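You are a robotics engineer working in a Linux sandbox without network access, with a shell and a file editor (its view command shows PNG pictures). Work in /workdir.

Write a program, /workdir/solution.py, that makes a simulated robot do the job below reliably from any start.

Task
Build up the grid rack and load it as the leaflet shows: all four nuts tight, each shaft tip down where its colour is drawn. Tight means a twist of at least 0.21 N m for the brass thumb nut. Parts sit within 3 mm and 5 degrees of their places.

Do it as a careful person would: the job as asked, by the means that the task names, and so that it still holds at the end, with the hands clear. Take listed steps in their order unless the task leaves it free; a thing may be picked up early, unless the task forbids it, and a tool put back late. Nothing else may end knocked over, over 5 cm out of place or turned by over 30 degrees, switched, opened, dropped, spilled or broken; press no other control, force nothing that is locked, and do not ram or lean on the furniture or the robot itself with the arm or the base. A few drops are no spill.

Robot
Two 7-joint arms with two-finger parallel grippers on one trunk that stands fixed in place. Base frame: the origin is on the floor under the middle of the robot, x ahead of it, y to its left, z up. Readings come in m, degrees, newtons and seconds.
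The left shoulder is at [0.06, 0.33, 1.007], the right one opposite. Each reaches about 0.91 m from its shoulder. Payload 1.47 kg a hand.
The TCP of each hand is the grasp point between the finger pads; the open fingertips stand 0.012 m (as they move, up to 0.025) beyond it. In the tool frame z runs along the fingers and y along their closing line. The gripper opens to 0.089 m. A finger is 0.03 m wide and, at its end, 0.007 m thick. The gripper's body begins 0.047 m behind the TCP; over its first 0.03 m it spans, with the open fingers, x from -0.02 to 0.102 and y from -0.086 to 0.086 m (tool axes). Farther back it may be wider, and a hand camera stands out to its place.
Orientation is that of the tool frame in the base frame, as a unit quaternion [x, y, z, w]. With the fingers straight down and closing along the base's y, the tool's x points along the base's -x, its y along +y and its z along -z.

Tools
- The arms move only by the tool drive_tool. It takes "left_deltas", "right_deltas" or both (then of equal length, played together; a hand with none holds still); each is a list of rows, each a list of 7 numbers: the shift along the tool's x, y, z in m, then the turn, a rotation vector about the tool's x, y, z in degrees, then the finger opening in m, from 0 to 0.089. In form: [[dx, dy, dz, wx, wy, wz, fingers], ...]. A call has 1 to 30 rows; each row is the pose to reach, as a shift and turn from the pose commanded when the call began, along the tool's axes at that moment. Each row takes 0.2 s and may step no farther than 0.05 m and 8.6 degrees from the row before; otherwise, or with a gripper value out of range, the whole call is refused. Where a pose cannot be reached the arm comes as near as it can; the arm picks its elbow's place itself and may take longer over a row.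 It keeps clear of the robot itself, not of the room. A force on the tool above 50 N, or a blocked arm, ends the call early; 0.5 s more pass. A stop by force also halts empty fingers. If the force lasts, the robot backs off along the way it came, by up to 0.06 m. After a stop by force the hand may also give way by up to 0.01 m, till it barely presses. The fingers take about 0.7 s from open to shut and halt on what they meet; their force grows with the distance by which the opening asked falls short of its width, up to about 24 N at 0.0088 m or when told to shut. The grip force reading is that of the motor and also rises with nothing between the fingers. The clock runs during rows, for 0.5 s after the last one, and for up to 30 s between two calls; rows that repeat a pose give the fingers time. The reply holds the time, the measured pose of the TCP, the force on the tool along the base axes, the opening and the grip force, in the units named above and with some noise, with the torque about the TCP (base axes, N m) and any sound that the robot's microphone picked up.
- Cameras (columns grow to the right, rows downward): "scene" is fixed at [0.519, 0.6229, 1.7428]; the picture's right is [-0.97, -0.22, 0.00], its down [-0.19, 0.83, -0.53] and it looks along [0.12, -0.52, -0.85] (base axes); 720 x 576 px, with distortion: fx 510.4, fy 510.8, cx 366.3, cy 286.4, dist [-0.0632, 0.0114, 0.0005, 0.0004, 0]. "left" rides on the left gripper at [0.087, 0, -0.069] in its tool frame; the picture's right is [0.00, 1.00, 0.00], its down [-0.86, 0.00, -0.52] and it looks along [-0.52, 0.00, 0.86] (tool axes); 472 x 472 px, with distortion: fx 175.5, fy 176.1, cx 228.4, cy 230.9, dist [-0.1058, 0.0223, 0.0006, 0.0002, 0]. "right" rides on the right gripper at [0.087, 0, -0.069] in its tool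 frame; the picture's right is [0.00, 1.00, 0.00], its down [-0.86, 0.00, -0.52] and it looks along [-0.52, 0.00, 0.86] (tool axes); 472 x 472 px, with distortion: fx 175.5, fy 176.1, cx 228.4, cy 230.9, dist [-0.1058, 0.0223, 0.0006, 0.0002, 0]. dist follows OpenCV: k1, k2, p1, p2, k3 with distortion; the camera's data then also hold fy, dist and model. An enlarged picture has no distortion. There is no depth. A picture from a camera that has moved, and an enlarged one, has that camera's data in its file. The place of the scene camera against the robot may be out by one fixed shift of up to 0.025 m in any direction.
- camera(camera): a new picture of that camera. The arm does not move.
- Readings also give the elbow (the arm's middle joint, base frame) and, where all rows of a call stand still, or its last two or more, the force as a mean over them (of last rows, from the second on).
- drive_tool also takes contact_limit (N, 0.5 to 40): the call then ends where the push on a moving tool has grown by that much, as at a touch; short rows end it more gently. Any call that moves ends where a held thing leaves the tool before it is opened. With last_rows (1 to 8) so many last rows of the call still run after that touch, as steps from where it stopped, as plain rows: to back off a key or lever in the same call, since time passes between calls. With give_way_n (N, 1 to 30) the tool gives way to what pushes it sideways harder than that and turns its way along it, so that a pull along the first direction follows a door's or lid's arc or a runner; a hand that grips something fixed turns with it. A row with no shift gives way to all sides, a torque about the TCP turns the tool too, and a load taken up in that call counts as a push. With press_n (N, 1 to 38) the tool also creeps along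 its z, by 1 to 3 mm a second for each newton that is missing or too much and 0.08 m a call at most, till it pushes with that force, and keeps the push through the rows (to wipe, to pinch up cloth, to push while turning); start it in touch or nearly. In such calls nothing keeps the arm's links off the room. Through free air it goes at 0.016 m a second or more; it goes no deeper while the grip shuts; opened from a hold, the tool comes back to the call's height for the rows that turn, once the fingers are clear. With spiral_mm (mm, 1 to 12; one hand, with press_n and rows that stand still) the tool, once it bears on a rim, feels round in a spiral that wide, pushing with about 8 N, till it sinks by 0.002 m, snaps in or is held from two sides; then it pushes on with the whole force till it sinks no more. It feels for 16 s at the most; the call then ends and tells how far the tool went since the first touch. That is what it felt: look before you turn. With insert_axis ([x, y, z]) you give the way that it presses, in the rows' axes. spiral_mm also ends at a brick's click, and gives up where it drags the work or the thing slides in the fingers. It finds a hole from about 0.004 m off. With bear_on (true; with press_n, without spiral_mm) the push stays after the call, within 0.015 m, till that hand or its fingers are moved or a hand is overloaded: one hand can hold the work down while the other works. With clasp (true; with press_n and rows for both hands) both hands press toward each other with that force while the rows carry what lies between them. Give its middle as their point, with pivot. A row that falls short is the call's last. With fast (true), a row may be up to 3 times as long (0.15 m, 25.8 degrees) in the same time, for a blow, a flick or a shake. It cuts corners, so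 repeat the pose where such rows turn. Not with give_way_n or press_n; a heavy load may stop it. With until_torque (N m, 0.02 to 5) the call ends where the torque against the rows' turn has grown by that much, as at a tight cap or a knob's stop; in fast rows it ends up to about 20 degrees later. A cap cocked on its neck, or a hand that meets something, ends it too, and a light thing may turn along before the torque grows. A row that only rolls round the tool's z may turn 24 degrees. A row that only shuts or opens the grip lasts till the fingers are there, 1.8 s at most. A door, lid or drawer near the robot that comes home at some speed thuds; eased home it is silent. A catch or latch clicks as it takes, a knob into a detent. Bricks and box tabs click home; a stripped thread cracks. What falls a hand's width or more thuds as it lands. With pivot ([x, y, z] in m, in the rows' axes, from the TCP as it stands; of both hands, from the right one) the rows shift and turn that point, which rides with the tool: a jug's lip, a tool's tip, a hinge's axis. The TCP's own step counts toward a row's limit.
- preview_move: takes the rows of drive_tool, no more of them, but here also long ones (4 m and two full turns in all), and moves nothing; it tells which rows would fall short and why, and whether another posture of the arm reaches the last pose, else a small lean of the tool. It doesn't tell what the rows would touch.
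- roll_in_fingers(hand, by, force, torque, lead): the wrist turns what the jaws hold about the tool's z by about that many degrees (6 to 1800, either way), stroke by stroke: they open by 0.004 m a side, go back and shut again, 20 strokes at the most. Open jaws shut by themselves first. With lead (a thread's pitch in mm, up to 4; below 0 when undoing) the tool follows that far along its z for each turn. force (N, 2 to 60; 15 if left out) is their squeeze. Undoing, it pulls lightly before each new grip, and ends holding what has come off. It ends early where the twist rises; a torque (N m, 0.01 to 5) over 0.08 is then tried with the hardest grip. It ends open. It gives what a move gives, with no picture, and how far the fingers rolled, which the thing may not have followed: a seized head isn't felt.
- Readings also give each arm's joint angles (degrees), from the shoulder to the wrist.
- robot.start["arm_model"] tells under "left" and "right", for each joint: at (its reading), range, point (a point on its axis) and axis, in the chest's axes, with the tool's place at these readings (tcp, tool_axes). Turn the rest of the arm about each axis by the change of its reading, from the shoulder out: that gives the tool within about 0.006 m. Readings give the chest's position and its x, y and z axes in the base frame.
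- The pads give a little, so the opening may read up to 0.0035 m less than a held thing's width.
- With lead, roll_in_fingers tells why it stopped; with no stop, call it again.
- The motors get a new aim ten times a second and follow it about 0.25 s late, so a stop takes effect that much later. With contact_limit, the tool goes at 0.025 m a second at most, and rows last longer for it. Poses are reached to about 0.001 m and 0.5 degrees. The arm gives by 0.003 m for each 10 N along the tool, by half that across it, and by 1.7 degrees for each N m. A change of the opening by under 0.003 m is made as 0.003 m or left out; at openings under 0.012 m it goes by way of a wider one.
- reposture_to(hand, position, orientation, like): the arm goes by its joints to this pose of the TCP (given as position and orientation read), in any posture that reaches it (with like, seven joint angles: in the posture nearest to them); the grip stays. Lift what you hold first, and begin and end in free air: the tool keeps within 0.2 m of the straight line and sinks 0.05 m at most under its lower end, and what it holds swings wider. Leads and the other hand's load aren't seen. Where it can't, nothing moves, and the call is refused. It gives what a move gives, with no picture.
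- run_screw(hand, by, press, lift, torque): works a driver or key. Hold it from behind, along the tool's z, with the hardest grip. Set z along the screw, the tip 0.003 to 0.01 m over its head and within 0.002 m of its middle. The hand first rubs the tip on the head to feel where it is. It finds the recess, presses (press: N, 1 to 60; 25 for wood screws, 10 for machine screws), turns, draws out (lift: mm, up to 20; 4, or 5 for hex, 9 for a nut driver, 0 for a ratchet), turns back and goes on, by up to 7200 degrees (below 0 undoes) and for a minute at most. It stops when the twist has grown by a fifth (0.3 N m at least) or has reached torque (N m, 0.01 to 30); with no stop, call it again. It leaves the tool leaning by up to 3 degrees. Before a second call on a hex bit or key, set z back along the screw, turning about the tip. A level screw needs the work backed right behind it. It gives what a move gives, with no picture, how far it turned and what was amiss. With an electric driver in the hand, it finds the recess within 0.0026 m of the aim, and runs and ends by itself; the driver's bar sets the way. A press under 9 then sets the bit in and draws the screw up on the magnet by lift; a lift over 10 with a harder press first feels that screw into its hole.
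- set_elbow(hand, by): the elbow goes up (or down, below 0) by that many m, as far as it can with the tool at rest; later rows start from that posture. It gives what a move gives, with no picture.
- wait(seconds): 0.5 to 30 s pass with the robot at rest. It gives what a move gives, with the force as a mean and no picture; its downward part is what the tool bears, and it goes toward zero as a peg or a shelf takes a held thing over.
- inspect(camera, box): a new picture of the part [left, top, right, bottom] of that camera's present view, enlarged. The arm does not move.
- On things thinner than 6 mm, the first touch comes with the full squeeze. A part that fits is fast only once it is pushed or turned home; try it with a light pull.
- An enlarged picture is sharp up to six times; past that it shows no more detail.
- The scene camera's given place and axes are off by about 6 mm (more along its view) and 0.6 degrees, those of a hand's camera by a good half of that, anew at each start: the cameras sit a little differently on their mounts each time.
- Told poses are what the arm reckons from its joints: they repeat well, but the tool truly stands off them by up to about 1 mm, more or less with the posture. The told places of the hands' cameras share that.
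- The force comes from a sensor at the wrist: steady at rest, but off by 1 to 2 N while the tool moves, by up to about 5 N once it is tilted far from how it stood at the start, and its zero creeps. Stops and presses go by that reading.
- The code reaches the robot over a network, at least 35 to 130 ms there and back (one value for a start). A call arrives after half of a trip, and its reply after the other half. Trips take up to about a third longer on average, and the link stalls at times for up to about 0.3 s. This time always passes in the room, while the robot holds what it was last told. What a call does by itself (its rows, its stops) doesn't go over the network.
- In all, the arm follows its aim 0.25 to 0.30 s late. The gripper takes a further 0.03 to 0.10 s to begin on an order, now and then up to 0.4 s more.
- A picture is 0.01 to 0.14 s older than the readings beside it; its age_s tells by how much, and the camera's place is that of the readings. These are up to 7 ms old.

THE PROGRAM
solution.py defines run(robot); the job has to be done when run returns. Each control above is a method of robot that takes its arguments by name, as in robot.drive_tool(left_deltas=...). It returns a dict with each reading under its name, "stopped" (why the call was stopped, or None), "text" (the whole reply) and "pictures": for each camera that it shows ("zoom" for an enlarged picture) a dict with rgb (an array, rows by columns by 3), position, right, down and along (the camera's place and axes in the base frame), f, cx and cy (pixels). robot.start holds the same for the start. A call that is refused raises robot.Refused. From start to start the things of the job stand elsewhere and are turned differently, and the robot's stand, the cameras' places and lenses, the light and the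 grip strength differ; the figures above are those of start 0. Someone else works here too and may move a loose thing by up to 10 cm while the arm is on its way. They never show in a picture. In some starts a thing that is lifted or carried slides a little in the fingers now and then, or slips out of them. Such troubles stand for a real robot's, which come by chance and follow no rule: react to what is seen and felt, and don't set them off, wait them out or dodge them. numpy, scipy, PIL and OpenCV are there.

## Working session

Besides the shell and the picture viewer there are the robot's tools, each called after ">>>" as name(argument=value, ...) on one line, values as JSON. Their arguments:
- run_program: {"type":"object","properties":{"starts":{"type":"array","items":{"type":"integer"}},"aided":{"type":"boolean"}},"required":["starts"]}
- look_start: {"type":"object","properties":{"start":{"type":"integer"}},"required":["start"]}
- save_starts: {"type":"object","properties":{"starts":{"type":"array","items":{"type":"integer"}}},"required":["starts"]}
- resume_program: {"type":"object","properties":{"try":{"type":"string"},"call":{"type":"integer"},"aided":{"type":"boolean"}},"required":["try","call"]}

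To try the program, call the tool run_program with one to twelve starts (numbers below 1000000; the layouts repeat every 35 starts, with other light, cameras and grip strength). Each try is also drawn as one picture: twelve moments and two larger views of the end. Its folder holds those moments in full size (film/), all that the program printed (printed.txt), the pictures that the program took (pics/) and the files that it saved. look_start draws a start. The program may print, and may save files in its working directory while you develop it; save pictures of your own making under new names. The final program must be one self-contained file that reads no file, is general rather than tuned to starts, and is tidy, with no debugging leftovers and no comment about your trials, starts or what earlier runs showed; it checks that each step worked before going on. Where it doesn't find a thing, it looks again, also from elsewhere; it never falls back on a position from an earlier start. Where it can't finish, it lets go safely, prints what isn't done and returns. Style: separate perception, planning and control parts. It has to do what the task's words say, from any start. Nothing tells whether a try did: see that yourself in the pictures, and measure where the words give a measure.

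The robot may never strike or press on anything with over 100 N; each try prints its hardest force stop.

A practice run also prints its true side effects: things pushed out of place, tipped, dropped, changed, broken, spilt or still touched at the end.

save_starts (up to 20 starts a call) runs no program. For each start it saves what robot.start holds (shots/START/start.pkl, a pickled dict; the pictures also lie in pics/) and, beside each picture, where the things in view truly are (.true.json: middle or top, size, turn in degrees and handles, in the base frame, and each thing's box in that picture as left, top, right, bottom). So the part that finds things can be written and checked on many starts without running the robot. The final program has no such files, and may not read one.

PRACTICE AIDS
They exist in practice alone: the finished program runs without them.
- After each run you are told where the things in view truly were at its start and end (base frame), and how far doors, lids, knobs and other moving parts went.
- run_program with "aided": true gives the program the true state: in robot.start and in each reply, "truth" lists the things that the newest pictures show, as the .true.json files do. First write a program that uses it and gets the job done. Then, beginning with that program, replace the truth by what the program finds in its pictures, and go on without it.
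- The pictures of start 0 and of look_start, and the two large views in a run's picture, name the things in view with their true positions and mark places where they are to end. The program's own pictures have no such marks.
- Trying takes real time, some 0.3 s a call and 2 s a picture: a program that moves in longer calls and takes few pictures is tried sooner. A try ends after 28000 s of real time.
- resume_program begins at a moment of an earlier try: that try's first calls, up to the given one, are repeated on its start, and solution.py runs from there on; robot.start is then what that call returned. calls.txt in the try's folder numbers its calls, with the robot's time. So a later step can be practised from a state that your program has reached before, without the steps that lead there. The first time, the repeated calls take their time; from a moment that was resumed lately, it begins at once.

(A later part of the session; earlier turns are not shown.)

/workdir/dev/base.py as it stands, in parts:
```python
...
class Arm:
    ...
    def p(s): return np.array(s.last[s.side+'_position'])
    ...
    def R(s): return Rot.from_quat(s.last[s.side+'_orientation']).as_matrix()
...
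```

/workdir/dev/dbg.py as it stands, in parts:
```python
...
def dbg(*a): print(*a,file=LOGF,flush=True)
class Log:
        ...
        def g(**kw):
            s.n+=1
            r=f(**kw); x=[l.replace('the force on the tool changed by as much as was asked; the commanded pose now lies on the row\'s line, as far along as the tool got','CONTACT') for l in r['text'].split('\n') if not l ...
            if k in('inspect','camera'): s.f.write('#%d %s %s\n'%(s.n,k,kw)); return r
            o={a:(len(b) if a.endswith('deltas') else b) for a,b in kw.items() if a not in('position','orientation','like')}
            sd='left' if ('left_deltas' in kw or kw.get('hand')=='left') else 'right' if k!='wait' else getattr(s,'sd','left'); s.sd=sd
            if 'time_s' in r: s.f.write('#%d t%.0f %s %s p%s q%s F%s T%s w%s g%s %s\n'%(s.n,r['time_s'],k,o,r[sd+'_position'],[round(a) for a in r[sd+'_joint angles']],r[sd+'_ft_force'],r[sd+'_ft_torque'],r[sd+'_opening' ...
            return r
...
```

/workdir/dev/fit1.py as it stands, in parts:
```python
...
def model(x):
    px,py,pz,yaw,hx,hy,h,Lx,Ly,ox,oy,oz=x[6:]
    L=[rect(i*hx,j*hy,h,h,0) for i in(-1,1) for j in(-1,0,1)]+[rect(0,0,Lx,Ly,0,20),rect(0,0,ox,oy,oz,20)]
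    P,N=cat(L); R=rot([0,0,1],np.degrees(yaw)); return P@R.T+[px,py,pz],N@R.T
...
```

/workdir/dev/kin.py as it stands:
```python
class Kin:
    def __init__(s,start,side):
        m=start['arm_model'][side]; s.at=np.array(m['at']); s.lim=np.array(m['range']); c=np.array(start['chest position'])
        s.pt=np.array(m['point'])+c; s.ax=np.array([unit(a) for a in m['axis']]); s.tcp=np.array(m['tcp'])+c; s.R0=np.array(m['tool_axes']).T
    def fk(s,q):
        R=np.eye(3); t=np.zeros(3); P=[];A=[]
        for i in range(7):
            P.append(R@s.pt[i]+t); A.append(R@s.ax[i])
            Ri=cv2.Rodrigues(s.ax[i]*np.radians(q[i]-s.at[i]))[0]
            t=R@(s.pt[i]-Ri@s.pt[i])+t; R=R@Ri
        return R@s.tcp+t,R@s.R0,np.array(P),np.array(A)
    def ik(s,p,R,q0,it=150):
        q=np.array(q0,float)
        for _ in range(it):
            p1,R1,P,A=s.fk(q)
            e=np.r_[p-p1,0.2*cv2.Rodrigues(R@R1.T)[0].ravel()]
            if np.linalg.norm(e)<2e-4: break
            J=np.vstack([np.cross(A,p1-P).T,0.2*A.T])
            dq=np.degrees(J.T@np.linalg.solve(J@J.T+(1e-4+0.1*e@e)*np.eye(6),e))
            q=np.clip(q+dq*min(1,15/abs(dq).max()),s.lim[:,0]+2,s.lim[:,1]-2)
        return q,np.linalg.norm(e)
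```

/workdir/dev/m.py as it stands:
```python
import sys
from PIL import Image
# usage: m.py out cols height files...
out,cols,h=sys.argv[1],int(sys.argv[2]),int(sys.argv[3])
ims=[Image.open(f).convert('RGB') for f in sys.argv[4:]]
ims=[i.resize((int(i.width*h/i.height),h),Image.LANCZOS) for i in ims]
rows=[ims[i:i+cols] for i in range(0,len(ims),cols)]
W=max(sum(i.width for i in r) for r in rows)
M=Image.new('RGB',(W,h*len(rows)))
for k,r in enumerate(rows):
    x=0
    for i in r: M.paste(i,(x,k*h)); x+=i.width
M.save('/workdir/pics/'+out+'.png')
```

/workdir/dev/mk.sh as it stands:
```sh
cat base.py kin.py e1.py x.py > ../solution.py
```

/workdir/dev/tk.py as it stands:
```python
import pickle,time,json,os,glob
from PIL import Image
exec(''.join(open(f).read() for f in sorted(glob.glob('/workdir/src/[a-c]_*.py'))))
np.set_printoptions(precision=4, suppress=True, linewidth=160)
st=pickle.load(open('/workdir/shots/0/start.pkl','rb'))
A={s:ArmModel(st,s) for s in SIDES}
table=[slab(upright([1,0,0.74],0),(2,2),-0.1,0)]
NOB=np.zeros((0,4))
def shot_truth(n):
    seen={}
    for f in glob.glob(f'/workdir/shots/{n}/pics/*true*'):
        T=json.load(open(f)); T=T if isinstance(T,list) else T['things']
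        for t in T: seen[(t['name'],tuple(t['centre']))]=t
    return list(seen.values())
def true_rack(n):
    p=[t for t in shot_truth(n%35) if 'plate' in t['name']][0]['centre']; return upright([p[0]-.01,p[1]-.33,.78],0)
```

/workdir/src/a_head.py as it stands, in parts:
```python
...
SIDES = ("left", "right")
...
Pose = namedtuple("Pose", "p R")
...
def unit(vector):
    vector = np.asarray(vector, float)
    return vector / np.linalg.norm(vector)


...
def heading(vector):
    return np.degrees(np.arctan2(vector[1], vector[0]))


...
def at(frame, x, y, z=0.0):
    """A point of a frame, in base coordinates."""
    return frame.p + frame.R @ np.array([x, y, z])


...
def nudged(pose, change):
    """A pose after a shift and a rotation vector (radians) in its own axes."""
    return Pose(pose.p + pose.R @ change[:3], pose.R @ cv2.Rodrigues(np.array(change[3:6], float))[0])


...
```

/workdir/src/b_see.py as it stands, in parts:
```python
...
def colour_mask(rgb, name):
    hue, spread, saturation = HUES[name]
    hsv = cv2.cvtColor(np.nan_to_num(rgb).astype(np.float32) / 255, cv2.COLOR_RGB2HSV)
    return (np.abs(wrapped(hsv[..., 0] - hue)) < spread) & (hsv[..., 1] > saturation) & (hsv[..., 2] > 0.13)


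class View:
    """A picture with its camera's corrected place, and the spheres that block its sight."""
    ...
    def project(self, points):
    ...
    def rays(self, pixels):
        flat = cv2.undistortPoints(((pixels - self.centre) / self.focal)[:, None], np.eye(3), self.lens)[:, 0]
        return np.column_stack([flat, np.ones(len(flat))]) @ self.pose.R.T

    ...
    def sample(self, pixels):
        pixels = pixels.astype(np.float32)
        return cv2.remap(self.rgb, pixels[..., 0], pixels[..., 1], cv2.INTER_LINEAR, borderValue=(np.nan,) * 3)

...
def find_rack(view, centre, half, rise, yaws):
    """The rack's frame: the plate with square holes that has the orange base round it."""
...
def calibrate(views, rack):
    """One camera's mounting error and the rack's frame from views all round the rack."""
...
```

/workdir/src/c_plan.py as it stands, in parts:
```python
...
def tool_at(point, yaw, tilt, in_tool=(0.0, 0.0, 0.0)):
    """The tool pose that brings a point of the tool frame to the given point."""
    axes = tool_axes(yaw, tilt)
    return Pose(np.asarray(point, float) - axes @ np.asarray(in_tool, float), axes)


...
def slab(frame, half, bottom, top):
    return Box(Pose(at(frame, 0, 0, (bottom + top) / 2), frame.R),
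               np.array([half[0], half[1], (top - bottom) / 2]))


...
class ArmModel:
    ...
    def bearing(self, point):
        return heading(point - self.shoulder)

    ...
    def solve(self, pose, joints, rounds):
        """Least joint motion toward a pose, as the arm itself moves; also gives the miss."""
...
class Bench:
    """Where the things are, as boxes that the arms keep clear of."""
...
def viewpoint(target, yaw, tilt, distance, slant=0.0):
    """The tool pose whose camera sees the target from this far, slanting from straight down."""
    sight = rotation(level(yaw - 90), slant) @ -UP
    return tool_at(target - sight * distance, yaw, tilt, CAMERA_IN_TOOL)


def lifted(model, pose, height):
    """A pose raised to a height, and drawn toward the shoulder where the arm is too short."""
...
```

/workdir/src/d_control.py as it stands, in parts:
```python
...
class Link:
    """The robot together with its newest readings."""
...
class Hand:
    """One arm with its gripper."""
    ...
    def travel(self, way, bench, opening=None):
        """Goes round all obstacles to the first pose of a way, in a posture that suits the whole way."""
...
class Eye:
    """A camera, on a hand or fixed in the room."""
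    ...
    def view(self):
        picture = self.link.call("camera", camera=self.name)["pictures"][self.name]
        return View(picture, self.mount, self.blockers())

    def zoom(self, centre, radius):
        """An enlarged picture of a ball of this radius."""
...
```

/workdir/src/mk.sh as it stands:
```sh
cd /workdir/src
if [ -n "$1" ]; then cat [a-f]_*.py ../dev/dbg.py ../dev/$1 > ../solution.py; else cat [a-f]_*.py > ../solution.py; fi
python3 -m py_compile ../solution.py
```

```bash
cd /workdir; cat > src/e_job.py <<'E'
# ---------------------------------------------------------------------------
# The job
# ---------------------------------------------------------------------------
class Job:
    def __init__(self, robot):
        self.link = Link(robot)
        self.hands = {side: Hand(self.link, side) for side in SIDES}
        self.eyes = {name: Eye(self.link, name, self.hands) for name in (*SIDES, "scene")}
        self.bench = None

    def park(self, hand):
        aside = 1 if hand.side == "left" else -1
        hand.travel([tool_at(hand.model.shoulder + [0.32, aside * 0.14, 0.11], aside * 20, 15)], self.bench)

    def look_from(self, hand, target, swing=0.0, tilt=31.0, distance=0.3, slant=0.0):
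        pose = viewpoint(target, hand.model.bearing(target) + swing, tilt, distance, slant)
        hand.travel([lifted(hand.model, pose, 0.0)], self.bench)
E
cat > dev/x7.py <<'E'
def keep(v,name):
    pickle.dump(dict(v.__dict__,rgb=v.rgb.astype(np.uint8),told=tuple(v.told),pose=tuple(v.pose)),open(name+'.pkl','wb')); Image.fromarray(v.rgb.astype(np.uint8)).save(name+'.png'); return v
def run(robot):
    job=Job(Log(robot)); link=job.link
    rack=find_rack(job.eyes['scene'].view(),np.array([.72,0,.78]),(.25,.45),.12,np.arange(-44,45,4))
    job.bench=B=Bench(rack); B.things['all']=[slab(rack,(.25,.55),-.04,.13)]; truth={}
    def note():
        for t in link.readings.get('truth',[]): truth[(t['name'],tuple(t['centre']))]=t
    note()
    for side in SIDES: job.park(job.hands[side])
    keep(job.eyes['scene'].view(),'scene'); note()
    for side in SIDES:
        h,e=job.hands[side],job.eyes[side]; views=[]
        for k,(sw,tilt,sl) in enumerate([(0,31,10),(45,60,25),(60,30,15),(0,15,5),(-60,30,15),(-45,60,25)]):
            job.look_from(h,B.rack.p,sw,tilt,.35,sl)
            views.append(keep(e.zoom(B.rack.p,.17),f'{side}_c{k}'))
            if k==0:
                B.rack=find_rack(views[0],B.rack.p,(.05,.05),.04,np.arange(-8,9,4)); dbg('>> first',B.rack.p)
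        e.mount,B.rack,q=calibrate(views,B.rack); dbg('>> cal',side,e.mount,B.rack.p,heading(B.rack.R[:,0]),q); print(side,B.rack.p.round(4),round(q,2))
        pickle.dump((e.mount,tuple(B.rack)),open(side+'_cal.pkl','wb'))
        sg=1 if side=='left' else -1
        for k,(x,y) in enumerate([(0,0),(-.02,.29*sg)]):
            t=at(B.rack,x,y,-.03); job.look_from(h,t,0,40,.42,12)
            keep(e.view(),f'{side}_w{k}'); note(); keep(e.zoom(t,.26),f'{side}_s{k}')
        t=at(B.rack,.3,0,.1); job.look_from(h,t,0,75,.42,55); keep(e.view(),f'{side}_leaf'); keep(e.zoom(t,.25),f'{side}_leafz')
        job.park(h)
    pickle.dump(list(truth.values()),open('truth.pkl','wb')); print(link.readings['time_s'])
E
sh src/mk.sh x7.py
```

```text
(no output)
```

>>> run_program(starts=[0,1,4,5,8,9,12,15,18,19], aided=true)

```text
start 0: the program ran to its end; ended at 78 s after 58 calls; force stops 0; side effects: none; picture: runs/020_start0/film.png
truly, at the start (base frame, m): grid plate middle [0.73, 0.41, 0.763], turned -90.0 degrees; tall spacer middle [0.582, 0.487, 0.799], turned -90.0 degrees; tall spacer middle [0.582, 0.422, 0.799], turned -90.0 degrees; tall spacer middle [0.582, 0.357, 0.799], turned -90.0 degrees; tall spacer middle [0.582, 0.292, 0.799], turned -90.0 degrees; red banded shaft middle [0.66, -0.14, 0.78], turned 0.0 degrees; blue banded shaft middle [0.66, -0.198, 0.78], turned 0.0 degrees; blue banded shaft middle [0.66, -0.256, 0.78], turned 0.0 degrees; red banded shaft middle [0.66, -0.314, 0.78], turned 0.0 degrees; blue banded shaft middle [0.66, -0.372, 0.78], turned 0.0 degrees; red banded shaft middle [0.66, -0.43, 0.78], turned 0.0 degrees; brass thumb nut middle [0.561, 0.2, 0.747], turned 134.0 degrees; brass thumb nut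 middle [0.583, 0.147, 0.747], turned 173.0 degrees; brass thumb nut middle [0.55, -0.004, 0.747], turned -95.0 degrees; brass thumb nut middle [0.819, -0.169, 0.747], turned 11.0 degrees
truly, at the end (base frame, m): grid plate middle [0.73, 0.41, 0.763], turned -90.0 degrees; tall spacer middle [0.582, 0.487, 0.799], turned -90.0 degrees; tall spacer middle [0.582, 0.422, 0.799], turned -90.0 degrees; tall spacer middle [0.582, 0.357, 0.799], turned -90.0 degrees; tall spacer middle [0.582, 0.292, 0.799], turned -90.0 degrees; red banded shaft middle [0.66, -0.14, 0.78], turned 0.0 degrees; blue banded shaft middle [0.66, -0.198, 0.78], turned 0.0 degrees; blue banded shaft middle [0.66, -0.256, 0.78], turned 0.0 degrees; red banded shaft middle [0.66, -0.314, 0.78], turned 0.0 degrees; blue banded shaft middle [0.66, -0.372, 0.78], turned 0.0 degrees; red banded shaft middle [0.66, -0.43, 0.78], turned 0.0 degrees; brass thumb nut middle [0.561, 0.2, 0.747], turned 134.0 degrees; brass thumb nut middle [0.583, 0.147, 0.747], turned 173.0 degrees; brass thumb nut middle [0.55, -0.004, 0.747], turned -95.0 degrees; brass thumb nut middle [0.819, -0.169, 0.747], turned 11.0 degrees
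left [0.7197 0.0793 0.7803] 0.93
right [0.7195 0.081  0.78  ] 0.93
77.8

start 1: the program ran to its end; ended at 75 s after 54 calls; force stops 0; side effects: none; picture: runs/020_start1/film.png
truly, at the start (base frame, m): grid plate middle [0.78, 0.31, 0.763], turned -90.0 degrees; tall spacer middle [0.632, 0.387, 0.799], turned -90.0 degrees; tall spacer middle [0.632, 0.322, 0.799], turned -90.0 degrees; tall spacer middle [0.632, 0.257, 0.799], turned -90.0 degrees; tall spacer middle [0.632, 0.192, 0.799], turned -90.0 degrees; red banded shaft middle [0.71, -0.24, 0.78], turned 0.0 degrees; blue banded shaft middle [0.71, -0.298, 0.78], turned 0.0 degrees; blue banded shaft middle [0.71, -0.356, 0.78], turned 0.0 degrees; red banded shaft middle [0.71, -0.414, 0.78], turned 0.0 degrees; blue banded shaft middle [0.71, -0.472, 0.78], turned 0.0 degrees; red banded shaft middle [0.71, -0.53, 0.78], turned 0.0 degrees; brass thumb nut middle [0.59, 0.196, 0.747], turned -74.0 degrees; brass thumb nut middle [0.603, -0.047, 0.747], turned -122.0 degrees; brass thumb nut middle [0.613, -0.162, 0.747], turned -21.0 degrees; brass thumb nut middle [0.888, -0.226, 0.747], turned -29.0 degrees
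truly, at the end (base frame, m): grid plate middle [0.78, 0.31, 0.763], turned -90.0 degrees; tall spacer middle [0.632, 0.387, 0.799], turned -90.0 degrees; tall spacer middle [0.632, 0.322, 0.799], turned -90.0 degrees; tall spacer middle [0.632, 0.257, 0.799], turned -90.0 degrees; tall spacer middle [0.632, 0.192, 0.799], turned -90.0 degrees; red banded shaft middle [0.71, -0.24, 0.78], turned 0.0 degrees; blue banded shaft middle [0.71, -0.298, 0.78], turned 0.0 degrees; blue banded shaft middle [0.71, -0.356, 0.78], turned 0.0 degrees; red banded shaft middle [0.71, -0.414, 0.78], turned 0.0 degrees; blue banded shaft middle [0.71, -0.472, 0.78], turned 0.0 degrees; red banded shaft middle [0.71, -0.53, 0.78], turned 0.0 degrees; brass thumb nut middle [0.59, 0.196, 0.747], turned -74.0 degrees; brass thumb nut middle [0.603, -0.047, 0.747], turned -122.0 degrees; brass thumb nut middle [0.613, -0.162, 0.747], turned -21.0 degrees; brass thumb nut middle [0.888, -0.226, 0.747], turned -29.0 degrees
left [ 0.7711 -0.0193  0.78  ] 0.93
right [ 0.7699 -0.0194  0.7806] 0.93
74.9

start 4: the program ran to its end; ended at 78 s after 56 calls; force stops 0; side effects: none; picture: runs/020_start4/film.png
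truly, at the start (base frame, m): grid plate middle [0.73, 0.41, 0.763], turned -90.0 degrees; tall spacer middle [0.582, 0.487, 0.799], turned -90.0 degrees; tall spacer middle [0.582, 0.422, 0.799], turned -90.0 degrees; tall spacer middle [0.582, 0.357, 0.799], turned -90.0 degrees; tall spacer middle [0.582, 0.292, 0.799], turned -90.0 degrees; red banded shaft middle [0.66, -0.14, 0.78], turned 0.0 degrees; blue banded shaft middle [0.66, -0.198, 0.78], turned 0.0 degrees; blue banded shaft middle [0.66, -0.256, 0.78], turned 0.0 degrees; red banded shaft middle [0.66, -0.314, 0.78], turned 0.0 degrees; blue banded shaft middle [0.66, -0.372, 0.78], turned 0.0 degrees; red banded shaft middle [0.66, -0.43, 0.78], turned 0.0 degrees; brass thumb nut middle [0.604, -0.081, 0.747], turned 122.0 degrees; brass thumb nut middle [0.554, 0.119, 0.747], turned -82.0 degrees; brass thumb nut middle [0.83, 0.102, 0.748], turned 55.0 degrees; brass thumb nut middle [0.578, -0.024, 0.747], turned -152.0 degrees
truly, at the end (base frame, m): grid plate middle [0.73, 0.41, 0.763], turned -90.0 degrees; tall spacer middle [0.582, 0.487, 0.799], turned -90.0 degrees; tall spacer middle [0.582, 0.422, 0.799], turned -90.0 degrees; tall spacer middle [0.582, 0.357, 0.799], turned -90.0 degrees; tall spacer middle [0.582, 0.292, 0.799], turned -90.0 degrees; red banded shaft middle [0.66, -0.14, 0.78], turned 0.0 degrees; blue banded shaft middle [0.66, -0.198, 0.78], turned 0.0 degrees; blue banded shaft middle [0.66, -0.256, 0.78], turned 0.0 degrees; red banded shaft middle [0.66, -0.314, 0.78], turned 0.0 degrees; blue banded shaft middle [0.66, -0.372, 0.78], turned 0.0 degrees; red banded shaft middle [0.66, -0.43, 0.78], turned 0.0 degrees; brass thumb nut middle [0.604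, -0.081, 0.747], turned 122.0 degrees; brass thumb nut middle [0.554, 0.119, 0.747], turned -82.0 degrees; brass thumb nut middle [0.83, 0.102, 0.748], turned 55.0 degrees; brass thumb nut middle [0.578, -0.024, 0.747], turned -152.0 degrees
left [0.7198 0.0809 0.7801] 0.88
right [0.7198 0.0799 0.7799] 0.91
77.5

start 5: the program ran to its end; ended at 81 s after 56 calls; force stops 0; side effects: none; picture: runs/020_start5/film.png
truly, at the start (base frame, m): grid plate middle [0.73, 0.36, 0.763], turned -90.0 degrees; tall spacer middle [0.582, 0.437, 0.799], turned -90.0 degrees; tall spacer middle [0.582, 0.372, 0.799], turned -90.0 degrees; tall spacer middle [0.582, 0.307, 0.799], turned -90.0 degrees; tall spacer middle [0.582, 0.242, 0.799], turned -90.0 degrees; red banded shaft middle [0.66, -0.19, 0.78], turned 0.0 degrees; blue banded shaft middle [0.66, -0.248, 0.78], turned 0.0 degrees; blue banded shaft middle [0.66, -0.306, 0.78], turned 0.0 degrees; red banded shaft middle [0.66, -0.364, 0.78], turned 0.0 degrees; blue banded shaft middle [0.66, -0.422, 0.78], turned 0.0 degrees; red banded shaft middle [0.66, -0.48, 0.78], turned 0.0 degrees; brass thumb nut middle [0.57, 0.123, 0.747], turned -30.0 degrees; brass thumb nut middle [0.647, 0.235, 0.747], turned -141.0 degrees; brass thumb nut middle [0.581, 0.021, 0.747], turned -88.0 degrees; brass thumb nut middle [0.594, -0.04, 0.747], turned 60.0 degrees
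truly, at the end (base frame, m): grid plate middle [0.73, 0.36, 0.763], turned -90.0 degrees; tall spacer middle [0.582, 0.437, 0.799], turned -90.0 degrees; tall spacer middle [0.582, 0.372, 0.799], turned -90.0 degrees; tall spacer middle [0.582, 0.307, 0.799], turned -90.0 degrees; tall spacer middle [0.582, 0.242, 0.799], turned -90.0 degrees; red banded shaft middle [0.66, -0.19, 0.78], turned 0.0 degrees; blue banded shaft middle [0.66, -0.248, 0.78], turned 0.0 degrees; blue banded shaft middle [0.66, -0.306, 0.78], turned 0.0 degrees; red banded shaft middle [0.66, -0.364, 0.78], turned 0.0 degrees; blue banded shaft middle [0.66, -0.422, 0.78], turned 0.0 degrees; red banded shaft middle [0.66, -0.48, 0.78], turned 0.0 degrees; brass thumb nut middle [0.57, 0.123, 0.747], turned -30.0 degrees; brass thumb nut middle [0.647, 0.235, 0.747], turned -141.0 degrees; brass thumb nut middle [0.581, 0.021, 0.747], turned -88.0 degrees; brass thumb nut middle [0.594, -0.04, 0.747], turned 60.0 degrees
left [0.7213 0.0317 0.7796] 0.82
right [0.7188 0.03   0.7799] 0.89
81.3

start 8: the program ran to its end; ended at 82 s after 54 calls; force stops 0; side effects: none; picture: runs/020_start8/film.png
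truly, at the start (base frame, m): grid plate middle [0.73, 0.31, 0.763], turned -90.0 degrees; tall spacer middle [0.582, 0.387, 0.799], turned -90.0 degrees; tall spacer middle [0.582, 0.322, 0.799], turned -90.0 degrees; tall spacer middle [0.582, 0.257, 0.799], turned -90.0 degrees; tall spacer middle [0.582, 0.192, 0.799], turned -90.0 degrees; red banded shaft middle [0.66, -0.24, 0.78], turned 0.0 degrees; blue banded shaft middle [0.66, -0.298, 0.78], turned 0.0 degrees; blue banded shaft middle [0.66, -0.356, 0.78], turned 0.0 degrees; red banded shaft middle [0.66, -0.414, 0.78], turned 0.0 degrees; blue banded shaft middle [0.66, -0.472, 0.78], turned 0.0 degrees; red banded shaft middle [0.66, -0.53, 0.78], turned 0.0 degrees; brass thumb nut middle [0.588, -0.117, 0.747], turned 168.0 degrees; brass thumb nut middle [0.561, -0.172, 0.747], turned -60.0 degrees; brass thumb nut middle [0.546, 0.109, 0.747], turned -12.0 degrees; brass thumb nut middle [0.796, -0.249, 0.747], turned -23.0 degrees
truly, at the end (base frame, m): grid plate middle [0.73, 0.31, 0.763], turned -90.0 degrees; tall spacer middle [0.582, 0.387, 0.799], turned -90.0 degrees; tall spacer middle [0.582, 0.322, 0.799], turned -90.0 degrees; tall spacer middle [0.582, 0.257, 0.799], turned -90.0 degrees; tall spacer middle [0.582, 0.192, 0.799], turned -90.0 degrees; red banded shaft middle [0.66, -0.24, 0.78], turned 0.0 degrees; blue banded shaft middle [0.66, -0.298, 0.78], turned 0.0 degrees; blue banded shaft middle [0.66, -0.356, 0.78], turned 0.0 degrees; red banded shaft middle [0.66, -0.414, 0.78], turned 0.0 degrees; blue banded shaft middle [0.66, -0.472, 0.78], turned 0.0 degrees; red banded shaft middle [0.66, -0.53, 0.78], turned 0.0 degrees; brass thumb nut middle [0.588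, -0.117, 0.747], turned 168.0 degrees; brass thumb nut middle [0.561, -0.172, 0.747], turned -60.0 degrees; brass thumb nut middle [0.546, 0.109, 0.747], turned -12.0 degrees; brass thumb nut middle [0.796, -0.249, 0.747], turned -23.0 degrees
left [ 0.7207 -0.0205  0.7808] 0.76
right [ 0.7194 -0.019   0.781 ] 0.93
82.1

start 9: the program ran to its end; ended at 82 s after 54 calls; force stops 0; side effects: none; picture: runs/020_start9/film.png
truly, at the start (base frame, m): grid plate middle [0.78, 0.41, 0.763], turned -90.0 degrees; tall spacer middle [0.632, 0.487, 0.799], turned -90.0 degrees; tall spacer middle [0.632, 0.422, 0.799], turned -90.0 degrees; tall spacer middle [0.632, 0.357, 0.799], turned -90.0 degrees; tall spacer middle [0.632, 0.292, 0.799], turned -90.0 degrees; red banded shaft middle [0.71, -0.14, 0.78], turned 0.0 degrees; blue banded shaft middle [0.71, -0.198, 0.78], turned 0.0 degrees; blue banded shaft middle [0.71, -0.256, 0.78], turned 0.0 degrees; red banded shaft middle [0.71, -0.314, 0.78], turned 0.0 degrees; blue banded shaft middle [0.71, -0.372, 0.78], turned 0.0 degrees; red banded shaft middle [0.71, -0.43, 0.78], turned 0.0 degrees; brass thumb nut middle [0.598, 0.213, 0.747], turned 90.0 degrees; brass thumb nut middle [0.756, 0.298, 0.747], turned 113.0 degrees; brass thumb nut middle [0.628, -0.047, 0.747], turned -84.0 degrees; brass thumb nut middle [0.646, 0.101, 0.747], turned -160.0 degrees
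truly, at the end (base frame, m): grid plate middle [0.78, 0.41, 0.763], turned -90.0 degrees; tall spacer middle [0.632, 0.487, 0.799], turned -90.0 degrees; tall spacer middle [0.632, 0.422, 0.799], turned -90.0 degrees; tall spacer middle [0.632, 0.357, 0.799], turned -90.0 degrees; tall spacer middle [0.632, 0.292, 0.799], turned -90.0 degrees; red banded shaft middle [0.71, -0.14, 0.78], turned 0.0 degrees; blue banded shaft middle [0.71, -0.198, 0.78], turned 0.0 degrees; blue banded shaft middle [0.71, -0.256, 0.78], turned 0.0 degrees; red banded shaft middle [0.71, -0.314, 0.78], turned 0.0 degrees; blue banded shaft middle [0.71, -0.372, 0.78], turned 0.0 degrees; red banded shaft middle [0.71, -0.43, 0.78], turned 0.0 degrees; brass thumb nut middle [0.598, 0.213, 0.747], turned 90.0 degrees; brass thumb nut middle [0.756, 0.298, 0.747], turned 113.0 degrees; brass thumb nut middle [0.628, -0.047, 0.747], turned -84.0 degrees; brass thumb nut middle [0.646, 0.101, 0.747], turned -160.0 degrees
left [0.7715 0.0802 0.7793] 0.86
right [0.7715 0.0794 0.7801] 0.9
81.7

start 12: the program ran to its end; ended at 83 s after 54 calls; force stops 0; side effects: none; picture: runs/020_start12/film.png
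truly, at the start (base frame, m): grid plate middle [0.73, 0.41, 0.763], turned -90.0 degrees; tall spacer middle [0.582, 0.487, 0.799], turned -90.0 degrees; tall spacer middle [0.582, 0.422, 0.799], turned -90.0 degrees; tall spacer middle [0.582, 0.357, 0.799], turned -90.0 degrees; tall spacer middle [0.582, 0.292, 0.799], turned -90.0 degrees; red banded shaft middle [0.66, -0.14, 0.78], turned 0.0 degrees; blue banded shaft middle [0.66, -0.198, 0.78], turned 0.0 degrees; blue banded shaft middle [0.66, -0.256, 0.78], turned 0.0 degrees; red banded shaft middle [0.66, -0.314, 0.78], turned 0.0 degrees; blue banded shaft middle [0.66, -0.372, 0.78], turned 0.0 degrees; red banded shaft middle [0.66, -0.43, 0.78], turned 0.0 degrees; brass thumb nut middle [0.867, 0.199, 0.747], turned -29.0 degrees; brass thumb nut middle [0.572, 0.096, 0.747], turned -152.0 degrees; brass thumb nut middle [0.546, 0.235, 0.747], turned 61.0 degrees; brass thumb nut middle [0.569, -0.066, 0.747], turned -120.0 degrees
truly, at the end (base frame, m): grid plate middle [0.73, 0.41, 0.763], turned -90.0 degrees; tall spacer middle [0.582, 0.487, 0.799], turned -90.0 degrees; tall spacer middle [0.582, 0.422, 0.799], turned -90.0 degrees; tall spacer middle [0.582, 0.357, 0.799], turned -90.0 degrees; tall spacer middle [0.582, 0.292, 0.799], turned -90.0 degrees; red banded shaft middle [0.66, -0.14, 0.78], turned 0.0 degrees; blue banded shaft middle [0.66, -0.198, 0.78], turned 0.0 degrees; blue banded shaft middle [0.66, -0.256, 0.78], turned 0.0 degrees; red banded shaft middle [0.66, -0.314, 0.78], turned 0.0 degrees; blue banded shaft middle [0.66, -0.372, 0.78], turned 0.0 degrees; red banded shaft middle [0.66, -0.43, 0.78], turned 0.0 degrees; brass thumb nut middle [0.867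, 0.199, 0.747], turned -29.0 degrees; brass thumb nut middle [0.572, 0.096, 0.747], turned -152.0 degrees; brass thumb nut middle [0.546, 0.235, 0.747], turned 61.0 degrees; brass thumb nut middle [0.569, -0.066, 0.747], turned -120.0 degrees
left [0.7199 0.0808 0.7781] 0.76
right [0.7213 0.0796 0.7803] 0.87
83.0

start 15: the program ran to its end; ended at 78 s after 52 calls; force stops 0; side effects: none; picture: runs/020_start15/film.png
truly, at the start (base frame, m): grid plate middle [0.73, 0.46, 0.763], turned -90.0 degrees; tall spacer middle [0.582, 0.537, 0.799], turned -90.0 degrees; tall spacer middle [0.582, 0.472, 0.799], turned -90.0 degrees; tall spacer middle [0.582, 0.407, 0.799], turned -90.0 degrees; tall spacer middle [0.582, 0.342, 0.799], turned -90.0 degrees; red banded shaft middle [0.66, -0.09, 0.78], turned 0.0 degrees; blue banded shaft middle [0.66, -0.148, 0.78], turned 0.0 degrees; blue banded shaft middle [0.66, -0.206, 0.78], turned 0.0 degrees; red banded shaft middle [0.66, -0.264, 0.78], turned 0.0 degrees; blue banded shaft middle [0.66, -0.322, 0.78], turned 0.0 degrees; red banded shaft middle [0.66, -0.38, 0.78], turned 0.0 degrees; brass thumb nut middle [0.522, 0.314, 0.747], turned 45.0 degrees; brass thumb nut middle [0.576, 0.089, 0.747], turned 106.0 degrees; brass thumb nut middle [0.579, 0.19, 0.747], turned -140.0 degrees; brass thumb nut middle [0.542, -0.031, 0.747], turned -140.0 degrees
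truly, at the end (base frame, m): grid plate middle [0.73, 0.46, 0.763], turned -90.0 degrees; tall spacer middle [0.582, 0.537, 0.799], turned -90.0 degrees; tall spacer middle [0.582, 0.472, 0.799], turned -90.0 degrees; tall spacer middle [0.582, 0.407, 0.799], turned -90.0 degrees; tall spacer middle [0.582, 0.342, 0.799], turned -90.0 degrees; red banded shaft middle [0.66, -0.09, 0.78], turned 0.0 degrees; blue banded shaft middle [0.66, -0.148, 0.78], turned 0.0 degrees; blue banded shaft middle [0.66, -0.206, 0.78], turned 0.0 degrees; red banded shaft middle [0.66, -0.264, 0.78], turned 0.0 degrees; blue banded shaft middle [0.66, -0.322, 0.78], turned 0.0 degrees; red banded shaft middle [0.66, -0.38, 0.78], turned 0.0 degrees; brass thumb nut middle [0.522, 0.314, 0.747], turned 45.0 degrees; brass thumb nut middle [0.576, 0.089, 0.747], turned 106.0 degrees; brass thumb nut middle [0.579, 0.19, 0.747], turned -140.0 degrees; brass thumb nut middle [0.542, -0.031, 0.747], turned -140.0 degrees
left [0.7204 0.1301 0.7799] 0.95
right [0.7199 0.1304 0.7802] 0.96
77.8

start 18: the program ran to its end; ended at 81 s after 52 calls; force stops 0; side effects: none; picture: runs/020_start18/film.png
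truly, at the start (base frame, m): grid plate middle [0.73, 0.36, 0.763], turned -90.0 degrees; tall spacer middle [0.582, 0.437, 0.799], turned -90.0 degrees; tall spacer middle [0.582, 0.372, 0.799], turned -90.0 degrees; tall spacer middle [0.582, 0.307, 0.799], turned -90.0 degrees; tall spacer middle [0.582, 0.242, 0.799], turned -90.0 degrees; red banded shaft middle [0.66, -0.19, 0.78], turned 0.0 degrees; blue banded shaft middle [0.66, -0.248, 0.78], turned 0.0 degrees; blue banded shaft middle [0.66, -0.306, 0.78], turned 0.0 degrees; red banded shaft middle [0.66, -0.364, 0.78], turned 0.0 degrees; blue banded shaft middle [0.66, -0.422, 0.78], turned 0.0 degrees; red banded shaft middle [0.66, -0.48, 0.78], turned 0.0 degrees; brass thumb nut middle [0.568, 0.128, 0.747], turned 133.0 degrees; brass thumb nut middle [0.572, 0.07, 0.747], turned 138.0 degrees; brass thumb nut middle [0.83, 0.13, 0.748], turned -48.0 degrees; brass thumb nut middle [0.796, -0.264, 0.747], turned -98.0 degrees
truly, at the end (base frame, m): grid plate middle [0.73, 0.36, 0.763], turned -90.0 degrees; tall spacer middle [0.582, 0.437, 0.799], turned -90.0 degrees; tall spacer middle [0.582, 0.372, 0.799], turned -90.0 degrees; tall spacer middle [0.582, 0.307, 0.799], turned -90.0 degrees; tall spacer middle [0.582, 0.242, 0.799], turned -90.0 degrees; red banded shaft middle [0.66, -0.19, 0.78], turned 0.0 degrees; blue banded shaft middle [0.66, -0.248, 0.78], turned 0.0 degrees; blue banded shaft middle [0.66, -0.306, 0.78], turned 0.0 degrees; red banded shaft middle [0.66, -0.364, 0.78], turned 0.0 degrees; blue banded shaft middle [0.66, -0.422, 0.78], turned 0.0 degrees; red banded shaft middle [0.66, -0.48, 0.78], turned 0.0 degrees; brass thumb nut middle [0.568, 0.128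, 0.747], turned 133.0 degrees; brass thumb nut middle [0.572, 0.07, 0.747], turned 138.0 degrees; brass thumb nut middle [0.83, 0.13, 0.748], turned -48.0 degrees; brass thumb nut middle [0.796, -0.264, 0.747], turned -98.0 degrees
left [0.7202 0.0298 0.7793] 0.91
right [0.719  0.0301 0.7794] 0.91
81.1

start 19: the program ran to its end; ended at 85 s after 59 calls; force stops 0; side effects: none; picture: runs/020_start19/film.png
truly, at the start (base frame, m): grid plate middle [0.73, 0.41, 0.763], turned -90.0 degrees; tall spacer middle [0.582, 0.487, 0.799], turned -90.0 degrees; tall spacer middle [0.582, 0.422, 0.799], turned -90.0 degrees; tall spacer middle [0.582, 0.357, 0.799], turned -90.0 degrees; tall spacer middle [0.582, 0.292, 0.799], turned -90.0 degrees; red banded shaft middle [0.66, -0.14, 0.78], turned 0.0 degrees; blue banded shaft middle [0.66, -0.198, 0.78], turned 0.0 degrees; blue banded shaft middle [0.66, -0.256, 0.78], turned 0.0 degrees; red banded shaft middle [0.66, -0.314, 0.78], turned 0.0 degrees; blue banded shaft middle [0.66, -0.372, 0.78], turned 0.0 degrees; red banded shaft middle [0.66, -0.43, 0.78], turned 0.0 degrees; brass thumb nut middle [0.863, 0.101, 0.747], turned -137.0 degrees; brass thumb nut middle [0.564, 0.087, 0.747], turned 162.0 degrees; brass thumb nut middle [0.598, 0.011, 0.747], turned -40.0 degrees; brass thumb nut middle [0.883, -0.116, 0.747], turned 48.0 degrees
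truly, at the end (base frame, m): grid plate middle [0.73, 0.41, 0.763], turned -90.0 degrees; tall spacer middle [0.582, 0.487, 0.799], turned -90.0 degrees; tall spacer middle [0.582, 0.422, 0.799], turned -90.0 degrees; tall spacer middle [0.582, 0.357, 0.799], turned -90.0 degrees; tall spacer middle [0.582, 0.292, 0.799], turned -90.0 degrees; red banded shaft middle [0.66, -0.14, 0.78], turned 0.0 degrees; blue banded shaft middle [0.66, -0.198, 0.78], turned 0.0 degrees; blue banded shaft middle [0.66, -0.256, 0.78], turned 0.0 degrees; red banded shaft middle [0.66, -0.314, 0.78], turned 0.0 degrees; blue banded shaft middle [0.66, -0.372, 0.78], turned 0.0 degrees; red banded shaft middle [0.66, -0.43, 0.78], turned 0.0 degrees; brass thumb nut middle [0.863, 0.101, 0.747], turned -137.0 degrees; brass thumb nut middle [0.564, 0.087, 0.747], turned 162.0 degrees; brass thumb nut middle [0.598, 0.011, 0.747], turned -40.0 degrees; brass thumb nut middle [0.883, -0.116, 0.747], turned 48.0 degrees
left [0.7184 0.0783 0.7791] 0.62
right [0.7204 0.0791 0.7793] 0.72
84.6
```

```bash
cd /workdir/dev; python3 m.py a 4 400 ../runs/020_start19/{left_s1,left_s0,right_s1,left_leafz}.png ../runs/020_start9/{left_s1,right_s0,right_s1,right_leafz}.png ../runs/020_start12/{left_w1,right_w0,right_s1,left_leaf}.png
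```

```text
(no output)
```

View /workdir/pics/a.png

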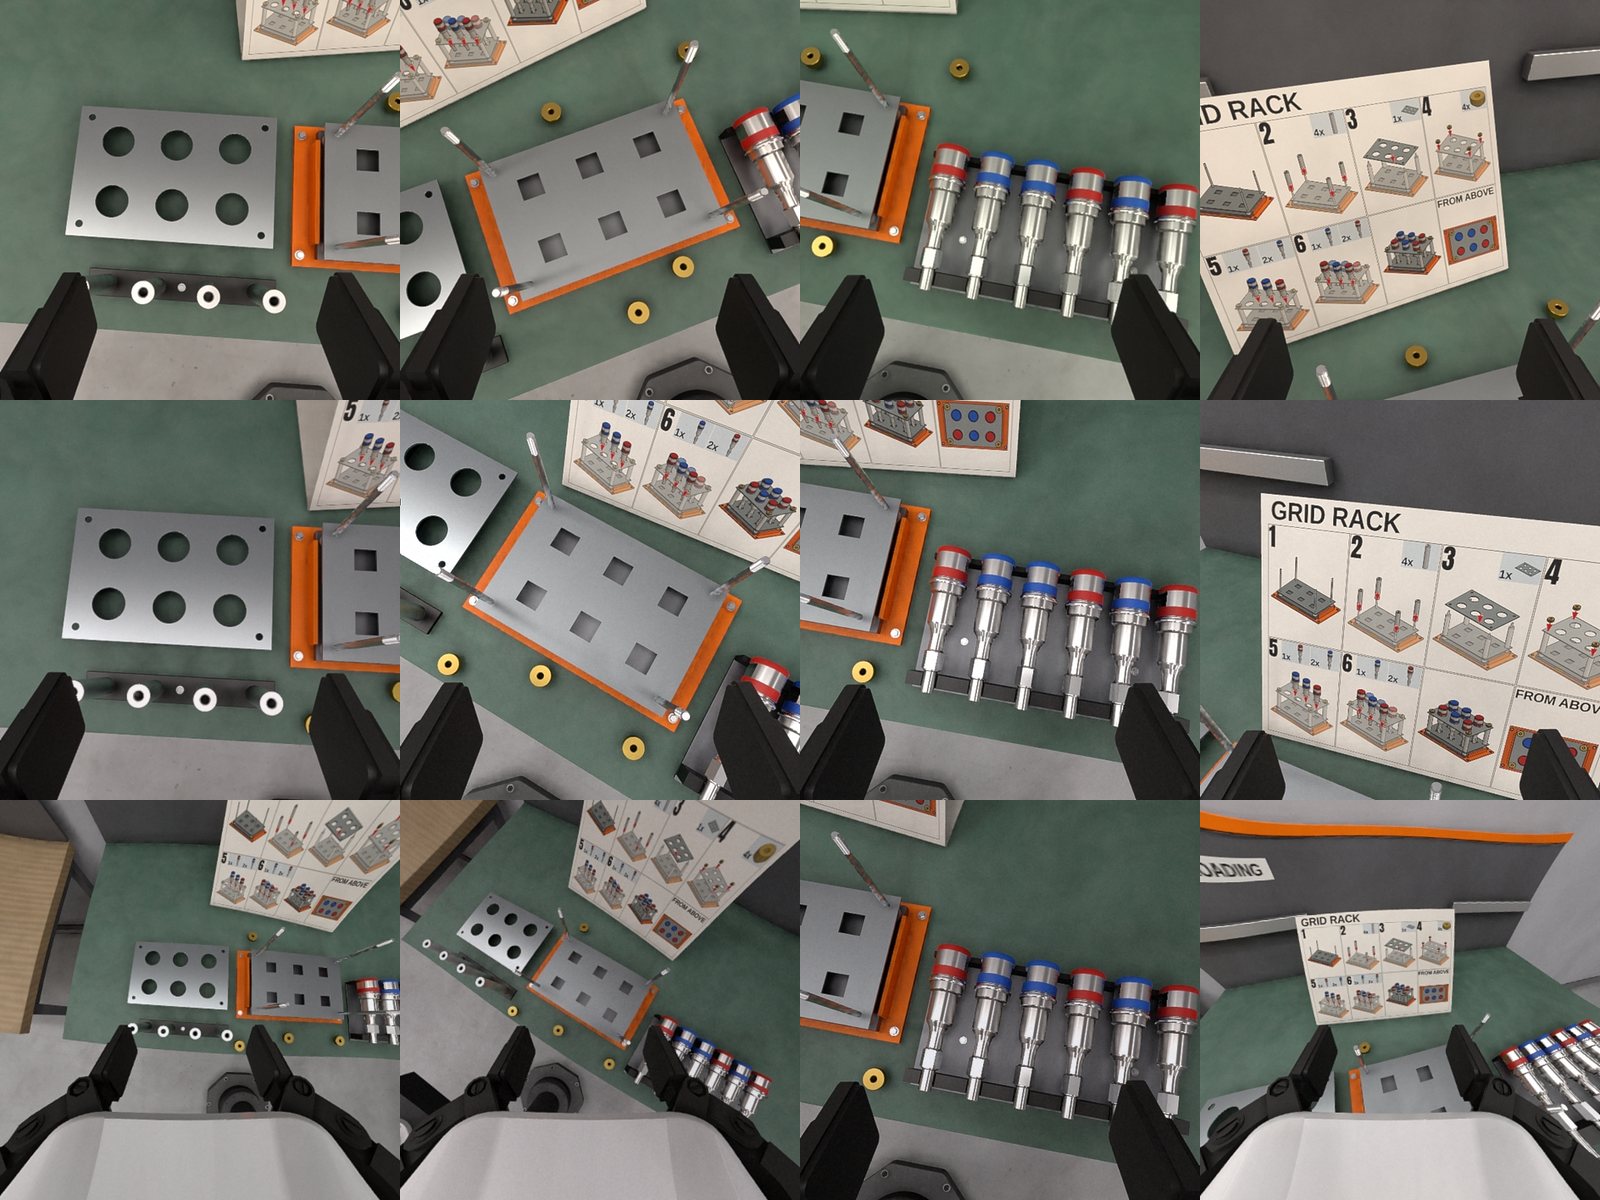

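```bash
cd /workdir/dev; cat >> tk.py <<'E'
def load(f,mount=None):
    d=pickle.load(open(f if f.endswith('pkl') else f+'.pkl','rb')); v=View.__new__(View); v.__dict__.update(d); v.rgb=v.rgb.astype(np.float32); v.told=Pose(*v.told); v.pose=Pose(*v.pose)
    if mount is not None: v.pose=nudged(v.told,mount)
    return v
S20=[0,1,4,5,8,9,12,15,18,19]
def v20(n,name):
    d=f'/workdir/runs/020_start{n}/'
    return load(d+name,None if name=='scene' else pickle.load(open(d+name.split('_')[0]+'_cal.pkl','rb'))[0])
def truth20(n,w): return [t for t in pickle.load(open(f'/workdir/runs/020_start{n}/truth.pkl','rb')) if w in t['name']]
def draw(v,pts,name,k=2):
    im=cv2.resize(v.rgb.astype(np.uint8),None,fx=k,fy=k,interpolation=cv2.INTER_CUBIC)
    for p in v.project(pts): cv2.circle(im,tuple(int(round(x)) for x in np.clip((p+.5)*k-.5,-99,9999)),1,(0,255,0),-1)
    Image.fromarray(im).save('/workdir/pics/'+name+'.png')
E
cat > t6.py <<'E'
from tk import *
def blobs(mask,least):
    n,lab,s,c=cv2.connectedComponentsWithStats(mask.astype(np.uint8)); return [(c[i],s[i,4],lab==i) for i in range(1,n) if s[i,4]>=least]
def themap(v):
    o=cv2.dilate(colour_mask(v.rgb,'orange').astype(np.uint8),np.ones((3,3)))
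    D=[(c,a,n) for n in('red','blue') for c,a,_ in blobs(colour_mask(v.rgb,n),4)]
    for ct in cv2.findContours(o,cv2.RETR_EXTERNAL,cv2.CHAIN_APPROX_SIMPLE)[0]:
        h=cv2.convexHull(ct); A=cv2.contourArea(h)
        I=[d for d in D if cv2.pointPolygonTest(h,tuple(map(float,d[0])),False)>0 and .01<d[1]/A<.06]
        if len(I)==6: return I
for n in S20:
    obs=[]
    for name in [f'{s}_{k}' for s in SIDES for k in('w0','w1','leaf','leafz','c1','c5','s0')]:
        v=v20(n,name); I=themap(v)
        if I:
            r=v.rays(np.array([d[0] for d in I])); P=v.pose.p+r*((.81-v.pose.p[2])/r[:,2])[:,None]
            c=P-P.mean(0); u=np.linalg.svd(c)[2]; 
            o=np.argsort(P[:,0]); o=[*sorted(o[3:],key=lambda i:-P[i,1]),*sorted(o[:3],key=lambda i:-P[i,1])]
            obs.append((v,r[o],''.join(I[i][2][0] for i in o),name))
    from collections import Counter
    best=Counter(o[2] for o in obs).most_common(1)[0][0]; ob=[o for o in obs if o[2]==best]; X=[]
    for k in range(6):
        M=np.zeros((3,3)); b=np.zeros(3)
        for v,r,_,_ in ob:
            d=unit(r[k]); Q=np.eye(3)-np.outer(d,d); M+=Q; b+=Q@v.pose.p
        X.append(np.linalg.solve(M,b))
    X=np.array(X); up=X[:3].mean(0)-X[3:].mean(0); lf=(X[0]+X[3]-X[2]-X[5])/4
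    print(n,len(obs),len(ob),best,X.mean(0),'up',np.linalg.norm(up).round(4),'slant',np.degrees(np.arcsin(unit(up)[2])).round(1),'left',np.linalg.norm(lf).round(4),round(heading(lf)-90,1))
    if n in(0,12):
        v=v20(n,'left_leaf'); e1=unit(up); e2=unit(lf); g=np.mgrid[.35:-.1:-.0005,.5:-.1:-.0005]; P=X.mean(0)+g[0][...,None]*e1+g[1][...,None]*e2
        Image.fromarray(np.nan_to_num(v.sample(v.project(P))).astype(np.uint8)).save(f'../pics/lf{n}.png')
E
python3 t6.py; python3 m.py a 2 450 ../pics/lf0.png ../pics/lf12.png
```

```text
Traceback (most recent call last):
  File "/workdir/dev/t6.py", line 21, in <module>
    best=Counter(o[2] for o in obs).most_common(1)[0][0]; ob=[o for o in obs if o[2]==best]; X=[]
         ~~~~~~~~~~~~~~~~~~~~~~~~~~~~~~~~~~~~~~~~~^^^
IndexError: list index out of range
Traceback (most recent call last):
  File "/workdir/dev/m.py", line 5, in <module>
    ims=[Image.open(f).convert('RGB') for f in sys.argv[4:]]
         ~~~~~~~~~~^^^
FileNotFoundError: [Errno 2] No such file or directory: '../pics/lf0.png'
```

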